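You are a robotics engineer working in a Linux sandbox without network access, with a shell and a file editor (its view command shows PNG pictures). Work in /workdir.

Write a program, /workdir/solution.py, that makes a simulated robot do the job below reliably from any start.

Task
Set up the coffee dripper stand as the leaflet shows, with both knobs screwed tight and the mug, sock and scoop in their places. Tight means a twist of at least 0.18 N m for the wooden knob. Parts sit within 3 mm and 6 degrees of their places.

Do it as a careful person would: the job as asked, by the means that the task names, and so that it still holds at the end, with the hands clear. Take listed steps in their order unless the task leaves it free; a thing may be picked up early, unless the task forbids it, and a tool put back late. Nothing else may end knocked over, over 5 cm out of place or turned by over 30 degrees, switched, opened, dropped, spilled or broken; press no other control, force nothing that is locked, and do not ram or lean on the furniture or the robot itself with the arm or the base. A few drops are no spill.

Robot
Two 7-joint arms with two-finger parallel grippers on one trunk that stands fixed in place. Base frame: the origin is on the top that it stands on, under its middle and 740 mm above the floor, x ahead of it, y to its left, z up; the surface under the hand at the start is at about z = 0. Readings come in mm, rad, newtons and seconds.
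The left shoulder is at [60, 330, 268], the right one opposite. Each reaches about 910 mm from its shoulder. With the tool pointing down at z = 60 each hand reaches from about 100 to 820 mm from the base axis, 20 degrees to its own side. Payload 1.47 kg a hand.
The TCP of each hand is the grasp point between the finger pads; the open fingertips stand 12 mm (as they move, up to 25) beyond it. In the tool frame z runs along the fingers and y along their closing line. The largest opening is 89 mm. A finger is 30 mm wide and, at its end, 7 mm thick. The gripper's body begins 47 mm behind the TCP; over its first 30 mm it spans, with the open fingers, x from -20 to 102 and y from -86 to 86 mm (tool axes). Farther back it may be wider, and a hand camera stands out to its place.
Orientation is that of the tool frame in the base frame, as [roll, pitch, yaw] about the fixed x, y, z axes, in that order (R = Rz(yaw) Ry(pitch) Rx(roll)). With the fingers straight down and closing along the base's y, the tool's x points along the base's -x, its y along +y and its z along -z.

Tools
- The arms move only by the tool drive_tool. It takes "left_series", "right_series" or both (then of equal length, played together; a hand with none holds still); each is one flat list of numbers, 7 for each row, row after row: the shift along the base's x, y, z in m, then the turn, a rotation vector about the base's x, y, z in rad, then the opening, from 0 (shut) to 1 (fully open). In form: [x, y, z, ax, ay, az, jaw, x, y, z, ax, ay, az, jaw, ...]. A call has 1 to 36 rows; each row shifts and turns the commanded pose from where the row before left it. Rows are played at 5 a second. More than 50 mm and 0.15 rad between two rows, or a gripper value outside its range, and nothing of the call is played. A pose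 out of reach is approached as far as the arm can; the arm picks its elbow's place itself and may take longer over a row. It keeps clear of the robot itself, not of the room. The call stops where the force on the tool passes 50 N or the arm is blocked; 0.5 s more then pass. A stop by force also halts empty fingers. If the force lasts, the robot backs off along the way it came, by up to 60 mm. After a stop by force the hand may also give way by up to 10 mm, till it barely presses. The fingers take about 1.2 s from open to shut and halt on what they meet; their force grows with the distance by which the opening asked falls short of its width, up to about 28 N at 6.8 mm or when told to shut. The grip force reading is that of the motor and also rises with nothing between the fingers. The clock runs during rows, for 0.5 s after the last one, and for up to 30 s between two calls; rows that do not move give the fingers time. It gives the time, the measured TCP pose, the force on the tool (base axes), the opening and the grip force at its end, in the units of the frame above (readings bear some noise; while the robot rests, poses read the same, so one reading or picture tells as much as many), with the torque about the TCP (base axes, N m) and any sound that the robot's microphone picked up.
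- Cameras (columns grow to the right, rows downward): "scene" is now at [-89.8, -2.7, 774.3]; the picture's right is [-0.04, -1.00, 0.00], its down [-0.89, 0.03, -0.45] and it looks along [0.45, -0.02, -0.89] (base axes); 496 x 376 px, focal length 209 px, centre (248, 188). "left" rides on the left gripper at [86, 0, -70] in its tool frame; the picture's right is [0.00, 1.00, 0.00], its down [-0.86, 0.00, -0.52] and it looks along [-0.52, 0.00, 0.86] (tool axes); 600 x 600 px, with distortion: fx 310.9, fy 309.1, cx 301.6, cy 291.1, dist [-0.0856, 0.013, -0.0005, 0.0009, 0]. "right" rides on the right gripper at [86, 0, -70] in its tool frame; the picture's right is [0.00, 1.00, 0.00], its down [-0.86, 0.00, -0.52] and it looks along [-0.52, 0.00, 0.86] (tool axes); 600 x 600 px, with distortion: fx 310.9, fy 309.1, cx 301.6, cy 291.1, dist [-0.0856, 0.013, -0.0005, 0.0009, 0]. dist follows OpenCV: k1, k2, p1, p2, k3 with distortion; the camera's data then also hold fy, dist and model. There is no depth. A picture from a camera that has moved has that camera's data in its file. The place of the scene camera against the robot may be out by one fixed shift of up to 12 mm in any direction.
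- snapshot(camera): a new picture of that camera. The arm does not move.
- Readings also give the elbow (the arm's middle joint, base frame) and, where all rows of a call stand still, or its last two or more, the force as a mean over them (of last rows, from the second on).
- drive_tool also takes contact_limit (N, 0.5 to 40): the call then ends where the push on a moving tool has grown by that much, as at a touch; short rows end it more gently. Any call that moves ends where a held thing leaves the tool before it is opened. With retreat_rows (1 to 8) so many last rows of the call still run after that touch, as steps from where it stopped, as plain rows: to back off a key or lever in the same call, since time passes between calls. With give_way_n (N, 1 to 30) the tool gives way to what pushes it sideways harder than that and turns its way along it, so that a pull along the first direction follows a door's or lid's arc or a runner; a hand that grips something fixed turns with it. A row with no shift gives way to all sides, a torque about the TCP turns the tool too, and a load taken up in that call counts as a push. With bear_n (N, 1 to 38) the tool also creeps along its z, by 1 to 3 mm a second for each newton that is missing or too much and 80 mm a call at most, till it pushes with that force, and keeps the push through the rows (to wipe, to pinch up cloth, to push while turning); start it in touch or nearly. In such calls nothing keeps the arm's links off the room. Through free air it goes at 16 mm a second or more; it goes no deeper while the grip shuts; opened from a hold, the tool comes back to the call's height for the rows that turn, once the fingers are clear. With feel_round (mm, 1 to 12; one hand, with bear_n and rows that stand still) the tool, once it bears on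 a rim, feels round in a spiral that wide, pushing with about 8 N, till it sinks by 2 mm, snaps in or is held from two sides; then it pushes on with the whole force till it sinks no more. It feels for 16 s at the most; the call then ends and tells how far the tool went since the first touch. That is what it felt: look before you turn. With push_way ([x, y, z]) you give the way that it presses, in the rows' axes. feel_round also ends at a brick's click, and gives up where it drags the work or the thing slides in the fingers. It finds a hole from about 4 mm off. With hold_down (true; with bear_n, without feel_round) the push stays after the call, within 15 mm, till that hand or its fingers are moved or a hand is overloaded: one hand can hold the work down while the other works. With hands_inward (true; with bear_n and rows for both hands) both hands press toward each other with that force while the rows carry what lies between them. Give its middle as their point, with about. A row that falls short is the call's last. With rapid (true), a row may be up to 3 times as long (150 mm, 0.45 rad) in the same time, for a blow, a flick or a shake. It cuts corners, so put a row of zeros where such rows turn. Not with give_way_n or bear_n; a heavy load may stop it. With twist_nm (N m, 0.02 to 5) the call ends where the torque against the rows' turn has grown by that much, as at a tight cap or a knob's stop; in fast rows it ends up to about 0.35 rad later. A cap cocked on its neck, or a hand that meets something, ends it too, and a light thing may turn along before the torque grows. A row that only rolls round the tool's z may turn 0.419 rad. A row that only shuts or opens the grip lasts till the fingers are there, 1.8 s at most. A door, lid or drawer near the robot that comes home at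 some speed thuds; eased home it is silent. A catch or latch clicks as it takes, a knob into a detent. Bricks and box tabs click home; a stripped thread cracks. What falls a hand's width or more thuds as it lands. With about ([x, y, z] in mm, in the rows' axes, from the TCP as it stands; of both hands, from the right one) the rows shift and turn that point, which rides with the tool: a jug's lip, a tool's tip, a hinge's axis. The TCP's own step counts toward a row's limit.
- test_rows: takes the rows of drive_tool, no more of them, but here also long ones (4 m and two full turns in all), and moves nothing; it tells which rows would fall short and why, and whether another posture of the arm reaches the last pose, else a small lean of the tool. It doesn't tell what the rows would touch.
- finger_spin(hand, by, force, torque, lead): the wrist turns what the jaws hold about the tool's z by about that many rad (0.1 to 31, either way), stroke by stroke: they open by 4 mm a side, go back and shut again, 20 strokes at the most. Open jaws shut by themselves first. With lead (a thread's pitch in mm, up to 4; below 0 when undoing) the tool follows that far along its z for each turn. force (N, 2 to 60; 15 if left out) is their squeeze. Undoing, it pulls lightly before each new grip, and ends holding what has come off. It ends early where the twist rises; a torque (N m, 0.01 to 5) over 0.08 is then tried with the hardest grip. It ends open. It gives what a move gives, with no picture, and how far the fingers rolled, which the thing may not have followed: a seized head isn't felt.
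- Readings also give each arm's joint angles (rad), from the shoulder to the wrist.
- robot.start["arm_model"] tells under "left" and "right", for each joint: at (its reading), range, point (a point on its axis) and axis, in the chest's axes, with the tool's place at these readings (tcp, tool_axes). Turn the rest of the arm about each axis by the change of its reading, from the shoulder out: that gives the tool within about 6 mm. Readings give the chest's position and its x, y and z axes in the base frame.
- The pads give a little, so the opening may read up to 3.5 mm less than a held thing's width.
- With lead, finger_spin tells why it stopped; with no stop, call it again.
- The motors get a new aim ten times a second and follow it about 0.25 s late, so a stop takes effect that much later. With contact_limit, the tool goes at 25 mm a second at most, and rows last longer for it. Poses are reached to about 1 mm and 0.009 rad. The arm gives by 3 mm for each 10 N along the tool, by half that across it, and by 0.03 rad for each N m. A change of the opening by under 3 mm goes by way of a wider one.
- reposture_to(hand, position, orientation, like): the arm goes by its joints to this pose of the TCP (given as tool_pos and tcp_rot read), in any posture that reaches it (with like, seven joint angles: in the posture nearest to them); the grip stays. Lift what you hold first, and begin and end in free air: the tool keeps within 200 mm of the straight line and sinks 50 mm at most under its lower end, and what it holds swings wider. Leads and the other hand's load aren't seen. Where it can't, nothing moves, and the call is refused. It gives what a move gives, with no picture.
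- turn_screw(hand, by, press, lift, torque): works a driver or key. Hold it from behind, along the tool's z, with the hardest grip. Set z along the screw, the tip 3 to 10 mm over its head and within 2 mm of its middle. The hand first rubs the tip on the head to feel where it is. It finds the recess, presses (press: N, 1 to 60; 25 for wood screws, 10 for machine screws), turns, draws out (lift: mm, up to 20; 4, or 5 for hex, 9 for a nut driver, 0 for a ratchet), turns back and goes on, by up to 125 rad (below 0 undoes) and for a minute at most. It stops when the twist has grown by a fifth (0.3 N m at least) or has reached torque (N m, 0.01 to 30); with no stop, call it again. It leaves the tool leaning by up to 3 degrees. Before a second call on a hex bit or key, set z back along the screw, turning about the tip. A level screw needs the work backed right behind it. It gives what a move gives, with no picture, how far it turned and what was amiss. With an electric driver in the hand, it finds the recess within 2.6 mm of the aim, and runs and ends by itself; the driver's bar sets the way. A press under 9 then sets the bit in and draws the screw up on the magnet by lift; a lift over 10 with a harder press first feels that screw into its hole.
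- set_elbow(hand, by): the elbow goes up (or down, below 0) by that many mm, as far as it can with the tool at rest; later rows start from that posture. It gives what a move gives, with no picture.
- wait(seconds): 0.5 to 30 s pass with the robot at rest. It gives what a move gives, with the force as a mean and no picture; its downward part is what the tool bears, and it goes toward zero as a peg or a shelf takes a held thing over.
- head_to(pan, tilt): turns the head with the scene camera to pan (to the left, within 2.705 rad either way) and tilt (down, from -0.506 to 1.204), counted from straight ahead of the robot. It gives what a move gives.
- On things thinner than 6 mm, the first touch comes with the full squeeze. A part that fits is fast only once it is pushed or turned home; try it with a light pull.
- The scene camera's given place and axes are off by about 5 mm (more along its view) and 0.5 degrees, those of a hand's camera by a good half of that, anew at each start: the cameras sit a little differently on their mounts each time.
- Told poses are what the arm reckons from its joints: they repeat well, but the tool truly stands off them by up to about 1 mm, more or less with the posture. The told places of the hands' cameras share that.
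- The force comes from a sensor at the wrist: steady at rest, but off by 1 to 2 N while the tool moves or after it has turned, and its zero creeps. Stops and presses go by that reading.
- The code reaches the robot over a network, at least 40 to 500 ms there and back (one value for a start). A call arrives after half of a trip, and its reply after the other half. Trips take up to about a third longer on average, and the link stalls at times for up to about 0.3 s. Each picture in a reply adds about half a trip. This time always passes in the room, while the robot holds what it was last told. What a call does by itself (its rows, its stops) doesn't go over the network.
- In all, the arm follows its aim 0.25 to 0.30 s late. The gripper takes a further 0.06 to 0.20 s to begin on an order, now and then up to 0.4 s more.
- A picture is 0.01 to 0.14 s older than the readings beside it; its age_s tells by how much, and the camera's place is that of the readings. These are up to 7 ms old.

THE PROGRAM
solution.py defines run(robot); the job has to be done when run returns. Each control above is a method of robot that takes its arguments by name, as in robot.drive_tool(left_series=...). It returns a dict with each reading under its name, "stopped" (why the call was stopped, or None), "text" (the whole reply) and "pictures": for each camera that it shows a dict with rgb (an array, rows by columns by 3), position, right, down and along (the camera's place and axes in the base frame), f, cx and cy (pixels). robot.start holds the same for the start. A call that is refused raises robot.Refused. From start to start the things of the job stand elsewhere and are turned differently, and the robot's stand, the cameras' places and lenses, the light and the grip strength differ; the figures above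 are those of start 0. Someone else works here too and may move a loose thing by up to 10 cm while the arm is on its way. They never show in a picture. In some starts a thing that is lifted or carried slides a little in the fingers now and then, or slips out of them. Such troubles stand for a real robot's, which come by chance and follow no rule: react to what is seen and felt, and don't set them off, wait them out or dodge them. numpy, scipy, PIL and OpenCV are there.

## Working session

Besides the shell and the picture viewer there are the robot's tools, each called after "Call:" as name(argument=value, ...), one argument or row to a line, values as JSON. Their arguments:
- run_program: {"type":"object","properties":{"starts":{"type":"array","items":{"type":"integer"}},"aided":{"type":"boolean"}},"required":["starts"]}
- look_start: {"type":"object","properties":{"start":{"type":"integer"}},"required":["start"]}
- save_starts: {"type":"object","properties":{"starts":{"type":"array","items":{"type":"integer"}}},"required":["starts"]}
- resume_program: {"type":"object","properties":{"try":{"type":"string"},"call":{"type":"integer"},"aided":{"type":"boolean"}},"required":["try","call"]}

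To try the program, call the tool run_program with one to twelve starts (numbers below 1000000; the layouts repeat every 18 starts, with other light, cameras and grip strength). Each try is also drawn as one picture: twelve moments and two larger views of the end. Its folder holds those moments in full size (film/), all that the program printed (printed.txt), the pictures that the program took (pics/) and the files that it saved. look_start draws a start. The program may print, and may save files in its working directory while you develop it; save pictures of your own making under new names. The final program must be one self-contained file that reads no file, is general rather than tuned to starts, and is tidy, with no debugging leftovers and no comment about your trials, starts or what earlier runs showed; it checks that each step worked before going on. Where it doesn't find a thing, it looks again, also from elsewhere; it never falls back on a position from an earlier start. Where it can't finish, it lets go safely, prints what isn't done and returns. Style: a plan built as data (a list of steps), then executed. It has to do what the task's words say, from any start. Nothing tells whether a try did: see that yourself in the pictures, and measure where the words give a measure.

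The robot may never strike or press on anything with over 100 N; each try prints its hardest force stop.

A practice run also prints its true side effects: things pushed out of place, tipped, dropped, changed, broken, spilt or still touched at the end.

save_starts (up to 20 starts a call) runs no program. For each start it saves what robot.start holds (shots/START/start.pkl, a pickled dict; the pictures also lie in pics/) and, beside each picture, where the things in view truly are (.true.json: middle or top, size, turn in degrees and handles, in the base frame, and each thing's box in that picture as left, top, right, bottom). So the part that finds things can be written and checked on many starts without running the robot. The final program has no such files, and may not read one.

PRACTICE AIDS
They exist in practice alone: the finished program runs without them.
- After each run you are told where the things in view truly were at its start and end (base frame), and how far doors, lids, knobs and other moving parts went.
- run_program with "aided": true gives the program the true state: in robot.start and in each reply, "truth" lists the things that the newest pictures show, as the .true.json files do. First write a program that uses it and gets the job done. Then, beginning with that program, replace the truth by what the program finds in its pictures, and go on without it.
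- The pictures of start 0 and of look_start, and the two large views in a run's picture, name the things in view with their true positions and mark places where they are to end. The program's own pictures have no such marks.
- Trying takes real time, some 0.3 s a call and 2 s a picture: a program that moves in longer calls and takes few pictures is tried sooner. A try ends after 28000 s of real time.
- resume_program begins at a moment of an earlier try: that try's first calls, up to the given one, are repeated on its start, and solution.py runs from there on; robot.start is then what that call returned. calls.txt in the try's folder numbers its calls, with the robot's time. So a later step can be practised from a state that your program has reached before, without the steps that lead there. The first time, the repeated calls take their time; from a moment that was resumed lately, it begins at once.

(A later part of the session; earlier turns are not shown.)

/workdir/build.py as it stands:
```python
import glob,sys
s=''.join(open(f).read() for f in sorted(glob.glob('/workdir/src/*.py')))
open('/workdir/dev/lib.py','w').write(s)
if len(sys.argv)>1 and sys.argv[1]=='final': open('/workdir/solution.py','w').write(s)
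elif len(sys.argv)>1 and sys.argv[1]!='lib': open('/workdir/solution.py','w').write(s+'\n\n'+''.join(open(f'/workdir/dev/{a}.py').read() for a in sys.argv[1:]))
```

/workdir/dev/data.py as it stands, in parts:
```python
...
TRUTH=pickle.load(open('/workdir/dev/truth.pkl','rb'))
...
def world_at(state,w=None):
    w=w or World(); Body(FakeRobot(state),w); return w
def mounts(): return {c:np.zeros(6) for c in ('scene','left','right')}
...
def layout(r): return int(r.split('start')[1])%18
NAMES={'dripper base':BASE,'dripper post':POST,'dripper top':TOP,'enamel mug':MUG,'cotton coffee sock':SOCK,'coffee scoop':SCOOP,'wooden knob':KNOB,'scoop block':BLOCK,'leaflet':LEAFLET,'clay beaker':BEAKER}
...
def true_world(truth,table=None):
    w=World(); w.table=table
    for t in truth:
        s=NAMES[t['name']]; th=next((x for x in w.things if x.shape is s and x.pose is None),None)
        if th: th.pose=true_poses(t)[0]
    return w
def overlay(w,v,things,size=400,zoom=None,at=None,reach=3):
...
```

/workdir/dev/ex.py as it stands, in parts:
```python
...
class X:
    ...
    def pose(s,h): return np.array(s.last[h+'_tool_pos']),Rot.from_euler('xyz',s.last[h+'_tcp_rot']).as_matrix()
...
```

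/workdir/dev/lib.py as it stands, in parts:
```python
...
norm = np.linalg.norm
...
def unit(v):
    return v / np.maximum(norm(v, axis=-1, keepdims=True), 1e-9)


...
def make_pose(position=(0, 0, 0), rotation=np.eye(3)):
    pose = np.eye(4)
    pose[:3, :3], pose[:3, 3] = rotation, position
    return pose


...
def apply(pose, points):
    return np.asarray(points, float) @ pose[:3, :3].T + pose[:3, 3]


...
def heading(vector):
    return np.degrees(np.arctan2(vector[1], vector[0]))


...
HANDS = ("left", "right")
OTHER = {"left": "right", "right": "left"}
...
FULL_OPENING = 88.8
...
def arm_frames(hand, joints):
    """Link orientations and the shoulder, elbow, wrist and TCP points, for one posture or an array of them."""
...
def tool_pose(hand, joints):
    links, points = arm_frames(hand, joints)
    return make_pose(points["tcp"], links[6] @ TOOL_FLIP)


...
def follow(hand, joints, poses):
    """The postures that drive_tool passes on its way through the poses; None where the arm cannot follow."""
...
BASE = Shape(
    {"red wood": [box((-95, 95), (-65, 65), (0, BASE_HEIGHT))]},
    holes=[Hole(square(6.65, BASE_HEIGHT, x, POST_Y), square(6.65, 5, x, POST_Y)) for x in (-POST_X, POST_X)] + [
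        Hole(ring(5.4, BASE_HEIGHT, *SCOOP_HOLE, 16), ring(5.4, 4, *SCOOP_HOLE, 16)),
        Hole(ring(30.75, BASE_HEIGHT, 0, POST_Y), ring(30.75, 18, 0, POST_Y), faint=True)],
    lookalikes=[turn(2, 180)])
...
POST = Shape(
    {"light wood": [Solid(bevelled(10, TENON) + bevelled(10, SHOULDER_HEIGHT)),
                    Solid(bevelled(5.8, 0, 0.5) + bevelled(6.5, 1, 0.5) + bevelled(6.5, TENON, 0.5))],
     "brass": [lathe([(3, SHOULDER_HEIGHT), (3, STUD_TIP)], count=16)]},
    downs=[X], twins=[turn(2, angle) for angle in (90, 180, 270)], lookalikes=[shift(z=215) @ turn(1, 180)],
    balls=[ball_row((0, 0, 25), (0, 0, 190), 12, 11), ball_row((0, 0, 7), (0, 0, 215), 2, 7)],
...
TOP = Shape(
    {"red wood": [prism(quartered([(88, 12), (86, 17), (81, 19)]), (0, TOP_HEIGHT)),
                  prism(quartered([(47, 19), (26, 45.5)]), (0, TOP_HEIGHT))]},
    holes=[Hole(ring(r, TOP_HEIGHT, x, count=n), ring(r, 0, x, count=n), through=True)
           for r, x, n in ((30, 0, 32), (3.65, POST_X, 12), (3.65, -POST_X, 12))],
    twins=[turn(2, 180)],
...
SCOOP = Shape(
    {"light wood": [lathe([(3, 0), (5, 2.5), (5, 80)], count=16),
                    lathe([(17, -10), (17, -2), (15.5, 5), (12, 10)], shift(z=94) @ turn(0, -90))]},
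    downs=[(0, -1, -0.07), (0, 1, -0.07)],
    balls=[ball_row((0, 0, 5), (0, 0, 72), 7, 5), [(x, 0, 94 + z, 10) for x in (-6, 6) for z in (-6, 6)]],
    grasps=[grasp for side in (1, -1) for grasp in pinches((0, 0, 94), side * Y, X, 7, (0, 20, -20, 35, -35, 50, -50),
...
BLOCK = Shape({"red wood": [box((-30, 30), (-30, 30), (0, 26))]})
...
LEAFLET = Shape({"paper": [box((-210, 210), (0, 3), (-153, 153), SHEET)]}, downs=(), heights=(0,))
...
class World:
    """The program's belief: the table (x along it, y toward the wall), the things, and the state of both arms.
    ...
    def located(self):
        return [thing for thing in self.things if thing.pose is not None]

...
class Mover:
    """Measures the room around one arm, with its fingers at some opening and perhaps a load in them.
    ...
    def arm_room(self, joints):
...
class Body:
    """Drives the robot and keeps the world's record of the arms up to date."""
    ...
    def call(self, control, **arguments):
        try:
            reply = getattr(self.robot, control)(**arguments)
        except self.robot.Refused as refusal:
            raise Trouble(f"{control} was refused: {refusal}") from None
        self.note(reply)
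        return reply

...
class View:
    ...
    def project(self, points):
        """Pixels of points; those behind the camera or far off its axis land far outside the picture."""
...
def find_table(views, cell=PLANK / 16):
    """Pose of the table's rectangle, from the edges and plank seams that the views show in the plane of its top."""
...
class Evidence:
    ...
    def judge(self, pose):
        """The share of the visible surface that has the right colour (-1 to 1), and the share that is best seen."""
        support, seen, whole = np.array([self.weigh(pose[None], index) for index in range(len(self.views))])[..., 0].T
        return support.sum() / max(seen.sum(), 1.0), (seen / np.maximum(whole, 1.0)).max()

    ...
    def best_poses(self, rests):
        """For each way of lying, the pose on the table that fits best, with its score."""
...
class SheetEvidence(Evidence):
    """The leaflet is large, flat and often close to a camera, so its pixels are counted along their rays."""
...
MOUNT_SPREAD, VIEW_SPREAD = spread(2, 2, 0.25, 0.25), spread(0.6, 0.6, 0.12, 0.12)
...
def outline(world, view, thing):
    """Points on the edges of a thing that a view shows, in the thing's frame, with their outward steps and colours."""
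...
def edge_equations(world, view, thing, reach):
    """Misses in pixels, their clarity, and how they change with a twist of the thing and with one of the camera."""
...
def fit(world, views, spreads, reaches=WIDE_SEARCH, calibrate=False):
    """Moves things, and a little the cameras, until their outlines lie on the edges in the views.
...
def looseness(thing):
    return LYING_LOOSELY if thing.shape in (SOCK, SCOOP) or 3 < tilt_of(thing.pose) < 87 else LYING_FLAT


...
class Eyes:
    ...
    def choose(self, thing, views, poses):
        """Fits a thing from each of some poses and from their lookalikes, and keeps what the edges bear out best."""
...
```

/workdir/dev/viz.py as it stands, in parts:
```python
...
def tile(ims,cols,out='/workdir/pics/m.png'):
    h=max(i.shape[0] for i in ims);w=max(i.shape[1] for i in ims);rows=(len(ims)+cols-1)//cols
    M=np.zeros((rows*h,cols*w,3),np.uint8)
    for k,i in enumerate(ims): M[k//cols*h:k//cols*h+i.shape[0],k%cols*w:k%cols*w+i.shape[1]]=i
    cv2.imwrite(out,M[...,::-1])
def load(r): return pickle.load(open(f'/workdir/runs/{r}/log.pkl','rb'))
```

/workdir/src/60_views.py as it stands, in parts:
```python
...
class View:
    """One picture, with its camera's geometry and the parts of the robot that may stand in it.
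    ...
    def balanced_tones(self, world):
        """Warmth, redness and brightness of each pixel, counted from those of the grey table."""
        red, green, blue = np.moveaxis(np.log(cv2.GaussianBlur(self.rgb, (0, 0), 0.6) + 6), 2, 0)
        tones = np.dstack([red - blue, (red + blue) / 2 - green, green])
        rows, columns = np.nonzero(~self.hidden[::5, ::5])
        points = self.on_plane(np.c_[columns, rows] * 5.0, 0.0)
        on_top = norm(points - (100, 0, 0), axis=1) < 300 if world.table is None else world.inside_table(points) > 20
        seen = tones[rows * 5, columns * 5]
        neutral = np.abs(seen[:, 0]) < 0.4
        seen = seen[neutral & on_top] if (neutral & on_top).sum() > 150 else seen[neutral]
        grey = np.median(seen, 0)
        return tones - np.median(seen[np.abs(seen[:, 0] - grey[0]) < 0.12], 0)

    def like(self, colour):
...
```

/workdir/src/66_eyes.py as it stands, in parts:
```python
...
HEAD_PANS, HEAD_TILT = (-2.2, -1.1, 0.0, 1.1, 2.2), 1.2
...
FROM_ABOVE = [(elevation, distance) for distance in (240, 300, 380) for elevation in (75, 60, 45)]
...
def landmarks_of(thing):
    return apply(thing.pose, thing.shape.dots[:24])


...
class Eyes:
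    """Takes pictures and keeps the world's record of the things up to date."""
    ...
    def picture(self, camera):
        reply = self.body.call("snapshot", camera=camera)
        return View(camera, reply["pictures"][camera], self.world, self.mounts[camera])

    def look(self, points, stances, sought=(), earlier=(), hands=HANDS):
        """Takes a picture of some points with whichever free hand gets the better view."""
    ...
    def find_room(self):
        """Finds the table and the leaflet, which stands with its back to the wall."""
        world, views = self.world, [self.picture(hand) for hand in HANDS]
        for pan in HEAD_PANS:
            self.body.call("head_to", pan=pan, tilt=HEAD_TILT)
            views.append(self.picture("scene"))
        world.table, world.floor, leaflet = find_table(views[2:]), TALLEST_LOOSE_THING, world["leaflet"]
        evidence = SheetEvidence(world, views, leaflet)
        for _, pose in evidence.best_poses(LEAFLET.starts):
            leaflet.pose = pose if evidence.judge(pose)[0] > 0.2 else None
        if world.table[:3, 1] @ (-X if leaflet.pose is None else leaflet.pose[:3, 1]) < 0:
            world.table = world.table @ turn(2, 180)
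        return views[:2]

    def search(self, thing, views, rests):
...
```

View /workdir/pics/m.png

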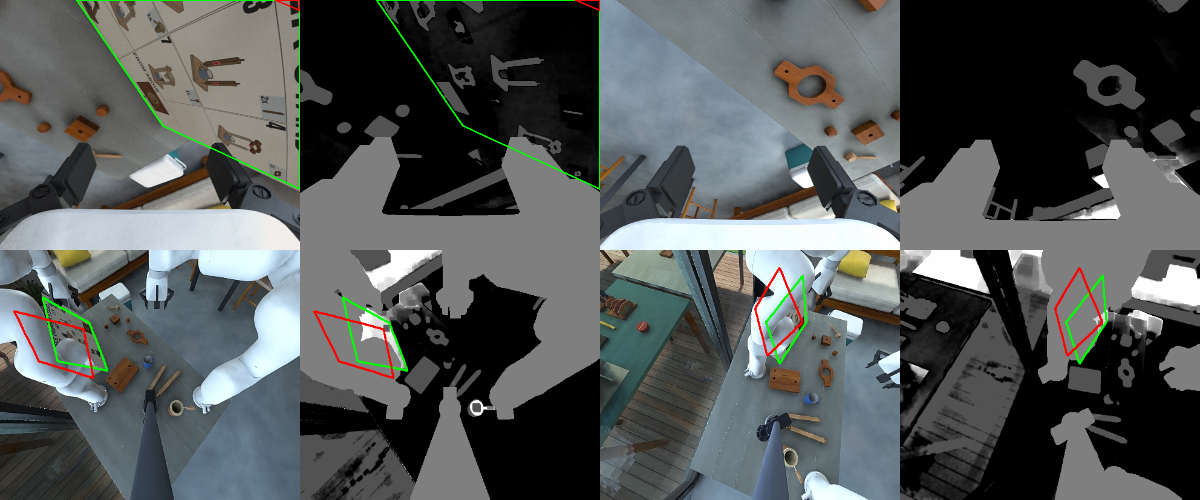

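```bash
cd /workdir; python3 - <<'E'
f='src/60_views.py'; s=open(f).read()
s=s.replace('''        grey = np.median(seen, 0)
        return tones - np.median(seen[np.abs(seen[:, 0] - grey[0]) < 0.12], 0)
''','''        return tones - np.median(seen[np.abs(seen[:, 0] - np.percentile(seen[:, 0], 15)) < 0.1], 0)
''')
open(f,'w').write(s)
f='src/66_eyes.py'; s=open(f).read()
old=s[s.index("        world, views = self.world, [self.picture(hand)"):s.index("        for _, pose in evidence.best_poses(LEAFLET")]
new='''        world, leaflet, views = self.world, self.world["leaflet"], []
        for pan in HEAD_PANS:
            self.body.call("head_to", pan=pan, tilt=HEAD_TILT)
            views.append(self.picture("scene"))
        world.table = find_table(views)
        views += [self.picture(hand) for hand in HANDS]
        evidence = SheetEvidence(world, views, leaflet)
'''
s=s.replace(old,new).replace("        return views[:2]\n","        return views[-2:]\n")
open(f,'w').write(s)
E
python3 build.py; cd dev; cat >> data.py <<'E'
def logged_world(l):
    w=World(); w.table=l.get('table')
    for t in w.things:
        if 'things' in l: t.pose,t.holder,t.in_tool,t.seat=l['things'][t.name]
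    return world_at(l['state'],w)
def logged_views(L,idx,M=None,table=None):
    M=M or mounts(); out=[]
    for i in idx:
        w=logged_world(L[i])
        if table is not None: w.table=table
        out.append(View(L[i]['cam'],L[i]['pic'],w,M[L[i]['cam']]))
    return out
class Mock:
    class Refused(Exception): pass
    def __init__(s,state,verbose=False):
        s.q={h:np.array(state[h+'_joint angles']) for h in HANDS}; s.o={h:state[h+'_opening'] for h in HANDS}; s.v=verbose; s.hops=[]; s.clock=0.; s.width={h:0. for h in HANDS}
        s.start=s.reply()
    def reply(s):
        r={'stopped':None,'text':'','clock':s.clock}
        for h in HANDS:
            P=tool_pose(h,s.q[h]); r[h+'_tool_pos']=P[:3,3].tolist(); r[h+'_tcp_rot']=Rotation.from_matrix(P[:3,:3]).as_euler('xyz').tolist(); r[h+'_joint angles']=s.q[h].tolist(); r[h+'_opening']=s.o[h]; r[h+'_force']=[0,0,0]; r[h+'_torque']=[0,0,0]
        return r
    def reposture_to(s,hand,position,orientation,like):
        if s.v: print('   hop',hand,s.q[hand],'->',np.array(like),np.round(position))
        s.hops.append((hand,s.q[hand],np.array(like),s.q[OTHER[hand]])); s.clock+=1.2+np.abs(s.q[hand]-like).max(); s.q[hand]=np.array(like); return s.reply()
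    def drive_tool(s,**k):
        for h in HANDS:
            if h+'_series' in k:
                rows=np.reshape(k[h+'_series'],(-1,7)); P=tool_pose(h,s.q[h]); Ps=[]
                for r in rows: P=make_pose(P[:3,3]+r[:3]*1000,Rotation.from_rotvec(r[3:6]).as_matrix()@P[:3,:3]); Ps.append(P)
                q=follow(h,s.q[h],Ps+[P])
                assert q is not None,'cannot follow'
                s.q[h]=q[-1]; s.o[h]=max(rows[-1,6]*FULL_OPENING,s.width[h]); s.clock+=.2*len(rows)+.8
        return s.reply()
    def head_to(s,**k): return s.reply()
E
cat > t.py <<'E'
from data import *
import time
for r in ('011_start0','011_start5'):
    L=load(r); print(r,[l['cam'][0] for l in L])
    w=logged_world(L[-1]); m=Mock(L[-1]['state'],True); body=Body(m,w); eyes=Eyes(body); eyes.picture=lambda h:None
    n=len(L)-{'011_start0':10,'011_start5':13}[r]; print(n)
    V=logged_views(L,range(len(L)-n,len(L)))
    eyes.look(landmarks_of(w['base']),(FROM_ABOVE,FROM_ABOVE[::-1],FROM_ABOVE)[n%3],[w['base']],V[-2:],[HANDS[n//3]])
    for h,a,b,o in m.hops:
        line=np.linspace(a,b,9); print(Mover(w,h,88.8).arm_room(line)); print(arm_frames(h,line)[1]['tcp'].round().T)
TAB=pickle.load(open('tables.pkl','rb'))
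for r in ('011_start0','011_start5','011_start15'):
    L=load(r); T=L[8]['table']; V=logged_views(L,[0,1],table=T)+logged_views(L,range(2,7))
    w=World(); w.table=T; ev=SheetEvidence(w,V,w['leaflet']); b=ev.best_poses(LEAFLET.starts); p=b[0][1]
    print(r,p[:2,3],heading(p[:3,0]),ev.judge(p))
E
python3 t.py
```

```text
011_start0 ['l', 'r', 's', 's', 's', 's', 's', 'r', 'l', 'l', 'l', 'l', 'l', 'r']
4
   hop right [ 0.74  0.77  0.45  1.27  0.06  1.5  -1.92] -> [ 0.76  0.22  0.43  1.11 -0.24  1.59 -1.28] [345. 150. 490.]
   hop right [ 0.76  0.22  0.43  1.11 -0.24  1.59 -1.28] -> [ 0.77 -0.33  0.41  0.94 -0.54  1.67 -0.65] [236. -71. 810.]
   hop right [ 0.77 -0.33  0.41  0.94 -0.54  1.67 -0.65] -> [ 1.28 -0.98  0.57  1.02 -0.29  1.54 -0.  ] [-161. -334.  859.]
   hop right [ 1.28 -0.98  0.57  1.02 -0.29  1.54 -0.  ] -> [ 0.59 -0.84  1.41  1.62 -0.16  1.29  0.57] [-242.   90.  447.]
   hop right [ 0.59 -0.84  1.41  1.62 -0.16  1.29  0.57] -> [ 0.04 -0.63  2.    2.02 -0.44  1.15  1.41] [-45. 129. 182.]
[16.27 22.04 35.24 40.   40.   40.   40.   40.   40.  ]
[[281. 297. 311. 323. 333. 340. 344. 346. 345.]
 [192. 195. 196. 195. 191. 185. 176. 164. 150.]
 [140. 179. 221. 263. 308. 353. 398. 444. 490.]]
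[40. 40. 40. 40. 40. 40. 40. 40. 40.]
[[345. 341. 334. 324. 312. 297. 279. 258. 236.]
 [150. 132. 112.  88.  62.  33.   1. -34. -71.]
 [490. 536. 581. 624. 666. 706. 744. 778. 810.]]
[40. 40. 40. 40. 40. 40. 40. 40. 40.]
[[ 236.  177.  118.   62.    8.  -42.  -88. -127. -161.]
 [ -71.  -79.  -95. -119. -150. -188. -232. -281. -334.]
 [ 810.  830.  846.  859.  867.  872.  872.  868.  859.]]
[40. 40. 40. 40. 40. 40. 40. 40. 40.]
[[-161. -205. -239. -263. -276. -280. -275. -262. -242.]
 [-334. -272. -208. -146.  -86.  -31.   18.   58.   90.]
 [ 859.  829.  791.  745.  693.  636.  575.  512.  447.]]
[40.   40.   40.   40.   40.   40.   40.   35.19 23.85]
[[-242. -216. -189. -163. -136. -111.  -87.  -65.  -45.]
 [  90.  110.  126.  136.  142.  144.  142.  137.  129.]
 [ 447.  410.  374.  338.  304.  271.  239.  209.  182.]]
011_start5 ['l', 'r', 's', 's', 's', 's', 's', 'l', 'r', 'r', 'l', 'r', 'r', 'l', 'l', 'l', 'r']
4
   hop right [ 0.68  0.94  0.39  1.11  0.27  1.6  -1.72] -> [ 0.59  0.2   0.66  0.91 -0.18  1.66 -1.18] [307. 143. 580.]
   hop right [ 0.59  0.2   0.66  0.91 -0.18  1.66 -1.18] -> [ 0.51 -0.54  0.93  0.72 -0.63  1.72 -0.64] [  -8. -102.  876.]
   hop right [ 0.51 -0.54  0.93  0.72 -0.63  1.72 -0.64] -> [ 0.43 -1.28  1.2   0.53 -1.08  1.78 -0.11] [-444. -371.  732.]
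   hop right [ 0.43 -1.28  1.2   0.53 -1.08  1.78 -0.11] -> [ 0.21 -0.99  1.61  1.24 -0.73  1.46  0.63] [-252.  127.  574.]
   hop right [ 0.21 -0.99  1.61  1.24 -0.73  1.46  0.63] -> [-0.02 -0.7   2.02  1.95 -0.39  1.14  1.36] [-48. 149. 181.]
[40. 40. 40. 40. 40. 40. 40. 40. 40.]
[[310. 325. 337. 344. 347. 344. 337. 325. 307.]
 [190. 197. 201. 201. 197. 189. 177. 162. 143.]
 [115. 171. 229. 288. 347. 407. 466. 524. 580.]]
[40.   40.   40.   40.   40.   38.18 23.36 20.12 22.11]
[[ 307.  284.  256.  223.  185.  142.   96.   45.   -8.]
 [ 143.  121.   96.   68.   37.    5.  -30.  -65. -102.]
 [ 580.  633.  683.  729.  771.  806.  836.  860.  876.]]
[22.11 40.   40.   40.   40.   40.   40.   40.   40.  ]
[[  -8.  -63. -120. -177. -234. -290. -344. -396. -444.]
 [-102. -139. -175. -212. -247. -281. -313. -343. -371.]
 [ 876.  885.  886.  880.  865.  843.  813.  776.  732.]]
[40. 40. 40. 40. 40. 40. 40. 40. 40.]
[[-444. -435. -421. -401. -377. -348. -317. -285. -252.]
 [-371. -294. -218. -146.  -78.  -15.   40.   87.  127.]
 [ 732.  740.  740.  730.  713.  687.  655.  617.  574.]]
[40.   40.   40.   40.   40.   40.   40.   40.   37.28]
[[-252. -219. -187. -157. -130. -105.  -83.  -64.  -48.]
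 [ 127.  157.  179.  193.  198.  196.  186.  170.  149.]
 [ 574.  527.  477.  425.  374.  322.  273.  226.  181.]]
011_start0 [289.48 558.  ] 47.72529436529654 (np.float64(0.7584707000159479), np.float64(1.0))
011_start5 [376.52 482.67] 26.053942652985917 (np.float64(0.5971141835781542), np.float64(0.9696498054474708))
011_start15 [-252.6     7.25] 136.22766254709012 (np.float64(0.9252386166216575), np.float64(0.9710982658959538))
```

```bash
cd /workdir/dev; cat > t.py <<'E'
from data import *
import time,lib
for r,idx in (('011_start0',range(7,14)),('011_start5',range(7,17)),('011_start15',range(7,21))):
    L=load(r); M=mounts(); V=logged_views(L,idx,M); w=logged_world(L[-1]); lay=layout(r)
    tw=true_world(TRUTH[lay])
    things=[t for t in w.located() if t.shape is not LEAFLET]
    for t in things:
        if t.shape.lookalikes: Eyes.choose(type('E',(),{'world':w}),t,V,[t.pose])
    t0=time.time(); res=fit(w,V,{t:looseness(t) for t in things},calibrate=True); print(r,time.time()-t0)
    for h in HANDS: print('  mount',h,M[h]*[1,1,1,57,57,57])
    print('  own rms',np.sqrt(np.mean([v.own**2 for v in V],0))*[1,1,1,57,57,57])
    for t in things:
        c=min([np.array(x['centre']) for x in TRUTH[lay] if NAMES[x['name']] is t.shape] or [np.zeros(3)],key=lambda c:norm(c-t.centre))
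        E=[e for e in (edge_equations(w,v,t,2.5) for v in V) if e]; m=np.concatenate([e[0] for e in E]); cl=np.concatenate([e[1] for e in E]); m=m[(abs(m)<1.5)&(cl>.15)]
        print('  %-8s'%t.name,t.centre-c,'share %.2f n %d'%res[t],'bias %.2f sd %.2f'%(m.mean(),m.std()),'clar %.2f'%np.median(cl))
    if lay==15: tile([overlay(w,v,[w['base']],500) for v in V[-6:]],3)
E
python3 t.py
```

```text
011_start0 1.881572961807251
  mount left [-1.6   1.08  3.15 -0.28 -0.15 -0.09]
  mount right [-0.55 -0.15 -0.11  0.01 -0.17  0.03]
  own rms [0.41 0.35 0.4  0.06 0.02 0.07]
  base     [0.11 1.1  0.55] share 0.97 n 1707 bias -0.02 sd 0.38 clar 0.71
  top      [0.34 0.98 0.39] share 0.70 n 1069 bias -0.36 sd 0.48 clar 0.69
  post A   [-0.8  -0.24  0.23] share 0.84 n 578 bias -0.02 sd 0.37 clar 0.69
  post B   [-1.26  0.1   0.15] share 0.97 n 296 bias -0.02 sd 0.28 clar 0.74
  mug      [-1.13 -1.36 -0.07] share 0.85 n 143 bias -0.19 sd 0.59 clar 0.58
  beaker   [-1.89 -0.07 -0.03] share 0.90 n 101 bias 0.07 sd 0.53 clar 0.68
  sock     [ 0.46 -0.48  0.79] share 0.93 n 528 bias 0.00 sd 0.43 clar 0.66
  block    [ 2.75  1.45 -0.05] share 0.81 n 145 bias -0.36 sd 0.41 clar 0.72
  scoop    [1.23 0.09 0.53] share 0.98 n 167 bias -0.13 sd 0.30 clar 0.69
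  knob A   [ 0.14  0.43 -0.54] share 0.89 n 142 bias -0.08 sd 0.39 clar 0.71
  knob B   [ 0.09 -1.22 -0.53] share 1.00 n 68 bias -0.16 sd 0.24 clar 0.75
011_start5 3.5314788818359375
  mount left [ 1.   -0.8  -4.64 -0.12 -0.09 -0.02]
  mount right [ 1.87 -0.06 -1.63  0.15 -0.11 -0.08]
  own rms [0.51 0.54 0.72 0.08 0.06 0.05]
  base     [ 0.53  0.32 -0.49] share 0.97 n 2130 bias -0.06 sd 0.35 clar 0.73
  top      [ 2.29 -0.22 -0.02] share 0.94 n 632 bias -0.28 sd 0.33 clar 0.75
  post A   [ 0.02 -1.03 -0.32] share 0.98 n 592 bias -0.04 sd 0.22 clar 0.70
  post B   [ 0.36 -0.93 -0.05] share 0.99 n 572 bias -0.10 sd 0.25 clar 0.71
  mug      [ 0.61 -0.77 -0.15] share 0.87 n 578 bias -0.13 sd 0.55 clar 0.51
  beaker   [ -11.88 -142.75   45.9 ] share 1.00 n 151 bias 0.30 sd 0.39 clar 0.70
  sock     [ 0.45 -0.89 -0.61] share 0.99 n 219 bias -0.07 sd 0.23 clar 0.71
  block    [2.54 0.12 0.02] share 0.96 n 225 bias -0.25 sd 0.25 clar 0.75
  scoop    [ 3.47  0.46 -0.67] share 0.95 n 184 bias -0.15 sd 0.36 clar 0.69
  knob A   [ 2.23  1.82 -0.59] share 0.89 n 102 bias 0.01 sd 0.44 clar 0.76
  knob B   [ 2.32  0.41 -0.68] share 0.99 n 81 bias -0.09 sd 0.27 clar 0.77
011_start15 5.190913200378418
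  mount left [ 1.32 -0.92 -1.67  0.15 -0.    0.17]
  mount right [-1.68 -0.63 -0.58 -0.06 -0.02 -0.14]
  own rms [0.55 0.43 0.58 0.06 0.06 0.06]
  base     [-1.5   1.09  0.59] share 0.96 n 2532 bias -0.13 sd 0.40 clar 0.72
  top      [-1.96  1.48  0.19] share 0.86 n 1060 bias -0.22 sd 0.42 clar 0.74
  post A   [-0.12 -0.6   0.31] share 0.94 n 902 bias -0.07 sd 0.32 clar 0.71
  post B   [-0.26 -0.28  0.13] share 0.96 n 1518 bias -0.01 sd 0.34 clar 0.70
  mug      [0.35 0.8  0.22] share 0.81 n 657 bias -0.21 sd 0.59 clar 0.67
  beaker   [-0.87 -1.31  0.  ] share 0.95 n 400 bias 0.11 sd 0.43 clar 0.69
  sock     [-0.69 -1.65  0.9 ] share 0.96 n 453 bias 0.07 sd 0.44 clar 0.69
  block    [ -1.15 398.52  12.97] share 1.00 n 62 bias -0.09 sd 0.14 clar 0.76
  scoop    [-0.83  1.87 -0.07] share 0.99 n 618 bias -0.09 sd 0.33 clar 0.69
  knob A   [-0.71  1.02 -0.79] share 1.00 n 215 bias -0.10 sd 0.31 clar 0.75
  knob B   [-196.84  216.3    -0.5 ] share 0.81 n 32 bias -0.24 sd 0.43 clar 0.75
```

View /workdir/pics/m.png

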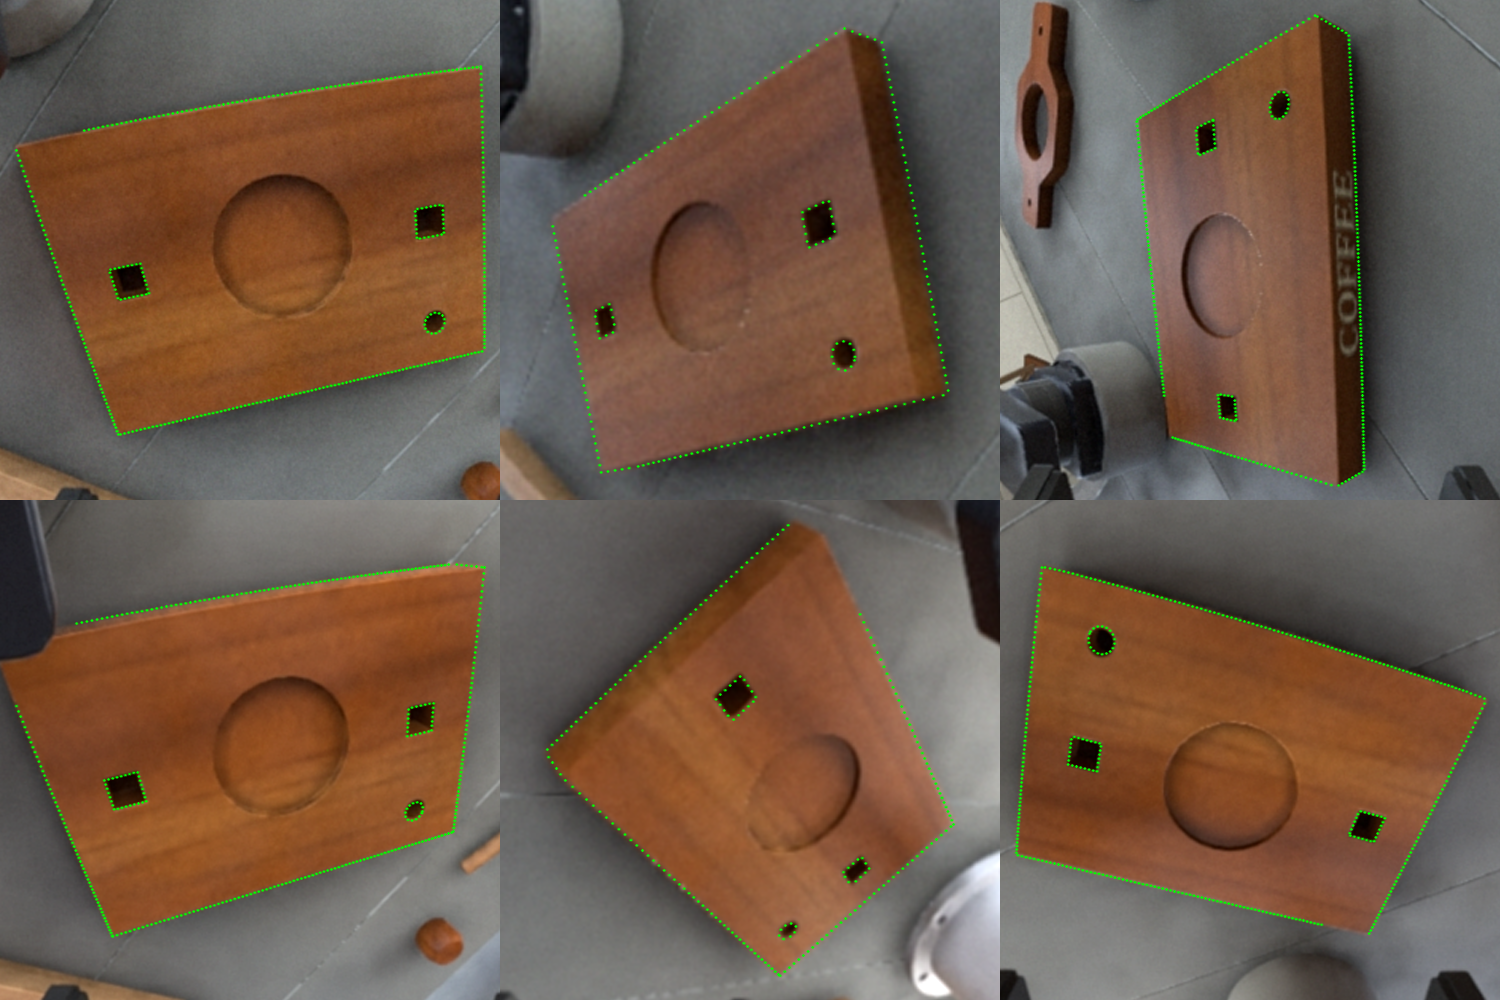

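```bash
cd /workdir/dev; cat > t.py <<'E'
from data import *
import time,lib
D=[]
for r,idx in (('011_start0',range(7,14)),('011_start5',range(7,17)),('011_start15',range(7,21))):
    L=load(r); M=mounts(); V=logged_views(L,idx,M); w=logged_world(L[-1]); lay=layout(r)
    things=[t for t in w.located() if t.shape in (BASE,POST,TOP,BLOCK,SCOOP)]
    for t in things:
        if t.shape.lookalikes: Eyes.choose(type('E',(),{'world':w}),t,V,[t.pose])
    fit(w,V,{t:looseness(t) for t in things},calibrate=True)
    # linear analysis with extra parameters
    rows=[];ms=[];nT=len(things);nV=len(V); N=6*(nT+nV+2)+4+nT
    for j,v in enumerate(V):
        for i,t in enumerate(things):
            e=edge_equations(w,v,t,2.5)
            if not e: continue
            l,o,c=outline(w,v,t); P=apply(t.pose,l); px=v.project(P); n=unit(v.project(apply(t.pose,l+o))-px)
            q=(px-v.middle); r2=((q/v.focal)**2).sum(1)
            R=np.zeros((len(l),N)); R[:,6*i:6*i+6]=e[2]; R[:,6*(nT+j):6*(nT+j)+6]=e[3]; k=6*(nT+nV+HANDS.index(v.camera)); R[:,k:k+6]=e[3]
            k=6*(nT+nV+2); R[:,k]=(n*q).sum(1)/100; R[:,k+1]=(n*q).sum(1)*r2/100; R[:,k+2]=1; R[:,k+3]=(n*q*(1,-1)).sum(1)/100; R[:,k+4+i]=1/norm(o,axis=1)
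            ok=(abs(e[0])<1.2)&(e[1]>.3); rows.append(R[ok]); ms.append(e[0][ok])
    R=np.concatenate(rows); m=np.concatenate(ms); P=np.zeros((N,N)); st=np.zeros(N)
    for i,t in enumerate(things):
        W=np.kron(np.eye(2),t.pose[:3,:3])/looseness(t)[:,None]; P[6*i:6*i+6,6*i:6*i+6]=W.T@W
    d=np.r_[np.zeros(6*nT),np.tile(VIEW_SPREAD**-2,nV),np.tile(MOUNT_SPREAD**-2,2),np.ones(4+nT)]; P+=np.diag(d)
    st[6*nT:6*(nT+nV+2)]=np.r_[np.concatenate([v.own for v in V]),M['left'],M['right']]
    H=R.T@R/.64+P; x=np.linalg.solve(H,R.T@m/.64-P@st); sd=np.sqrt(np.diag(np.linalg.inv(H)))
    k=6*(nT+nV+2); print(r,'focal%,k1*100,pxbias,aspect%',x[k:k+4],sd[k:k+4],'rms',m.std().round(3),(m-R@x).std().round(3)); print('   grow',{t.name:round(float(x[k+4+i]),2) for i,t in enumerate(things)})
    print('   mounts',(st+x)[k-12:k]*np.tile([1,1,1,57,57,57],2)); print('   sd',sd[k-12:k]*np.tile([1,1,1,57,57,57],2))
    for i,t in enumerate(things):
        c=min([np.array(y['centre']) for y in TRUTH[lay] if NAMES[y['name']] is t.shape] or [t.centre],key=lambda c:norm(c-t.centre))
        print('    ',t.name,t.centre-c,t.centre+t.pose[:3,:3]@x[6*i:6*i+3]-c)
E
python3 t.py
```

```text
011_start0 focal%,k1*100,pxbias,aspect% [-0.13 -0.1  -0.15  0.02] [0.12 0.06 0.07 0.03] rms 0.363 0.317
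   grow {'base': 0.11, 'top': -0.24, 'post A': 0.21, 'post B': 0.22, 'block': -0.45, 'scoop': -0.03}
   mounts [-1.02  1.33  4.05 -0.21 -0.21 -0.06  0.12  0.3   0.36  0.13 -0.26  0.05]
   sd [0.64 0.58 0.55 0.07 0.08 0.08 0.78 0.79 0.6  0.1  0.09 0.11]
     base [0.2  1.31 0.51] [-0.08  1.46  0.43]
     top [0.38 1.12 0.4 ] [-0.04  0.84  0.57]
     post A [-0.64 -0.04  0.13] [-1.04 -0.15  0.08]
     post B [-1.09  0.24  0.13] [-1.65  0.17  0.18]
     block [ 2.62  1.67 -0.04] [ 1.88  0.65 -0.06]
     scoop [1.12 0.27 0.61] [0.4  0.27 0.95]
011_start5 focal%,k1*100,pxbias,aspect% [ 0.09 -0.08 -0.12  0.02] [0.11 0.05 0.06 0.03] rms 0.294 0.269
   grow {'base': -0.02, 'top': -0.31, 'post A': 0.1, 'post B': 0.01, 'block': -0.27, 'scoop': -0.06}
   mounts [ 1.28 -0.58 -4.4  -0.08 -0.13 -0.01  2.05 -0.47 -1.74  0.13 -0.12 -0.05]
   sd [0.41 0.46 0.47 0.07 0.07 0.07 0.5  0.51 0.52 0.07 0.06 0.08]
     base [ 0.63  0.41 -0.56] [ 0.62  0.63 -0.25]
     top [ 2.33 -0.13 -0.12] [ 1.91  0.01 -0.15]
     post A [ 0.08 -0.86 -0.35] [-0.06 -0.59 -0.4 ]
     post B [ 0.39 -0.8  -0.13] [ 0.32 -0.53 -0.13]
     block [ 2.56  0.24 -0.09] [ 2.14  0.1  -0.13]
     scoop [ 3.53  0.53 -0.95] [ 2.83  0.28 -0.8 ]
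011_start15 focal%,k1*100,pxbias,aspect% [-0.08 -0.15 -0.2   0.05] [0.08 0.04 0.04 0.02] rms 0.334 0.314
   grow {'base': 0.05, 'top': 0.0, 'post A': 0.21, 'post B': 0.24, 'block': 0.11, 'scoop': 0.16}
   mounts [ 1.12 -1.   -1.19  0.13  0.01  0.14 -1.63 -0.39 -0.05 -0.04 -0.04 -0.15]
   sd [0.4  0.44 0.4  0.07 0.07 0.07 0.31 0.34 0.38 0.05 0.05 0.05]
     base [-1.46  1.02  0.53] [-1.51  0.87  0.62]
     top [-2.01  1.31  0.14] [-2.09  0.98  0.23]
     post A [ 0.04 -0.64  0.21] [ 0.11 -0.57  0.23]
     post B [-0.15 -0.31  0.13] [-0.27 -0.45  0.11]
     block [0. 0. 0.] [-0.29 -0.25  0.02]
     scoop [-0.87  1.97 -0.32] [-0.86  1.75 -0.32]
```

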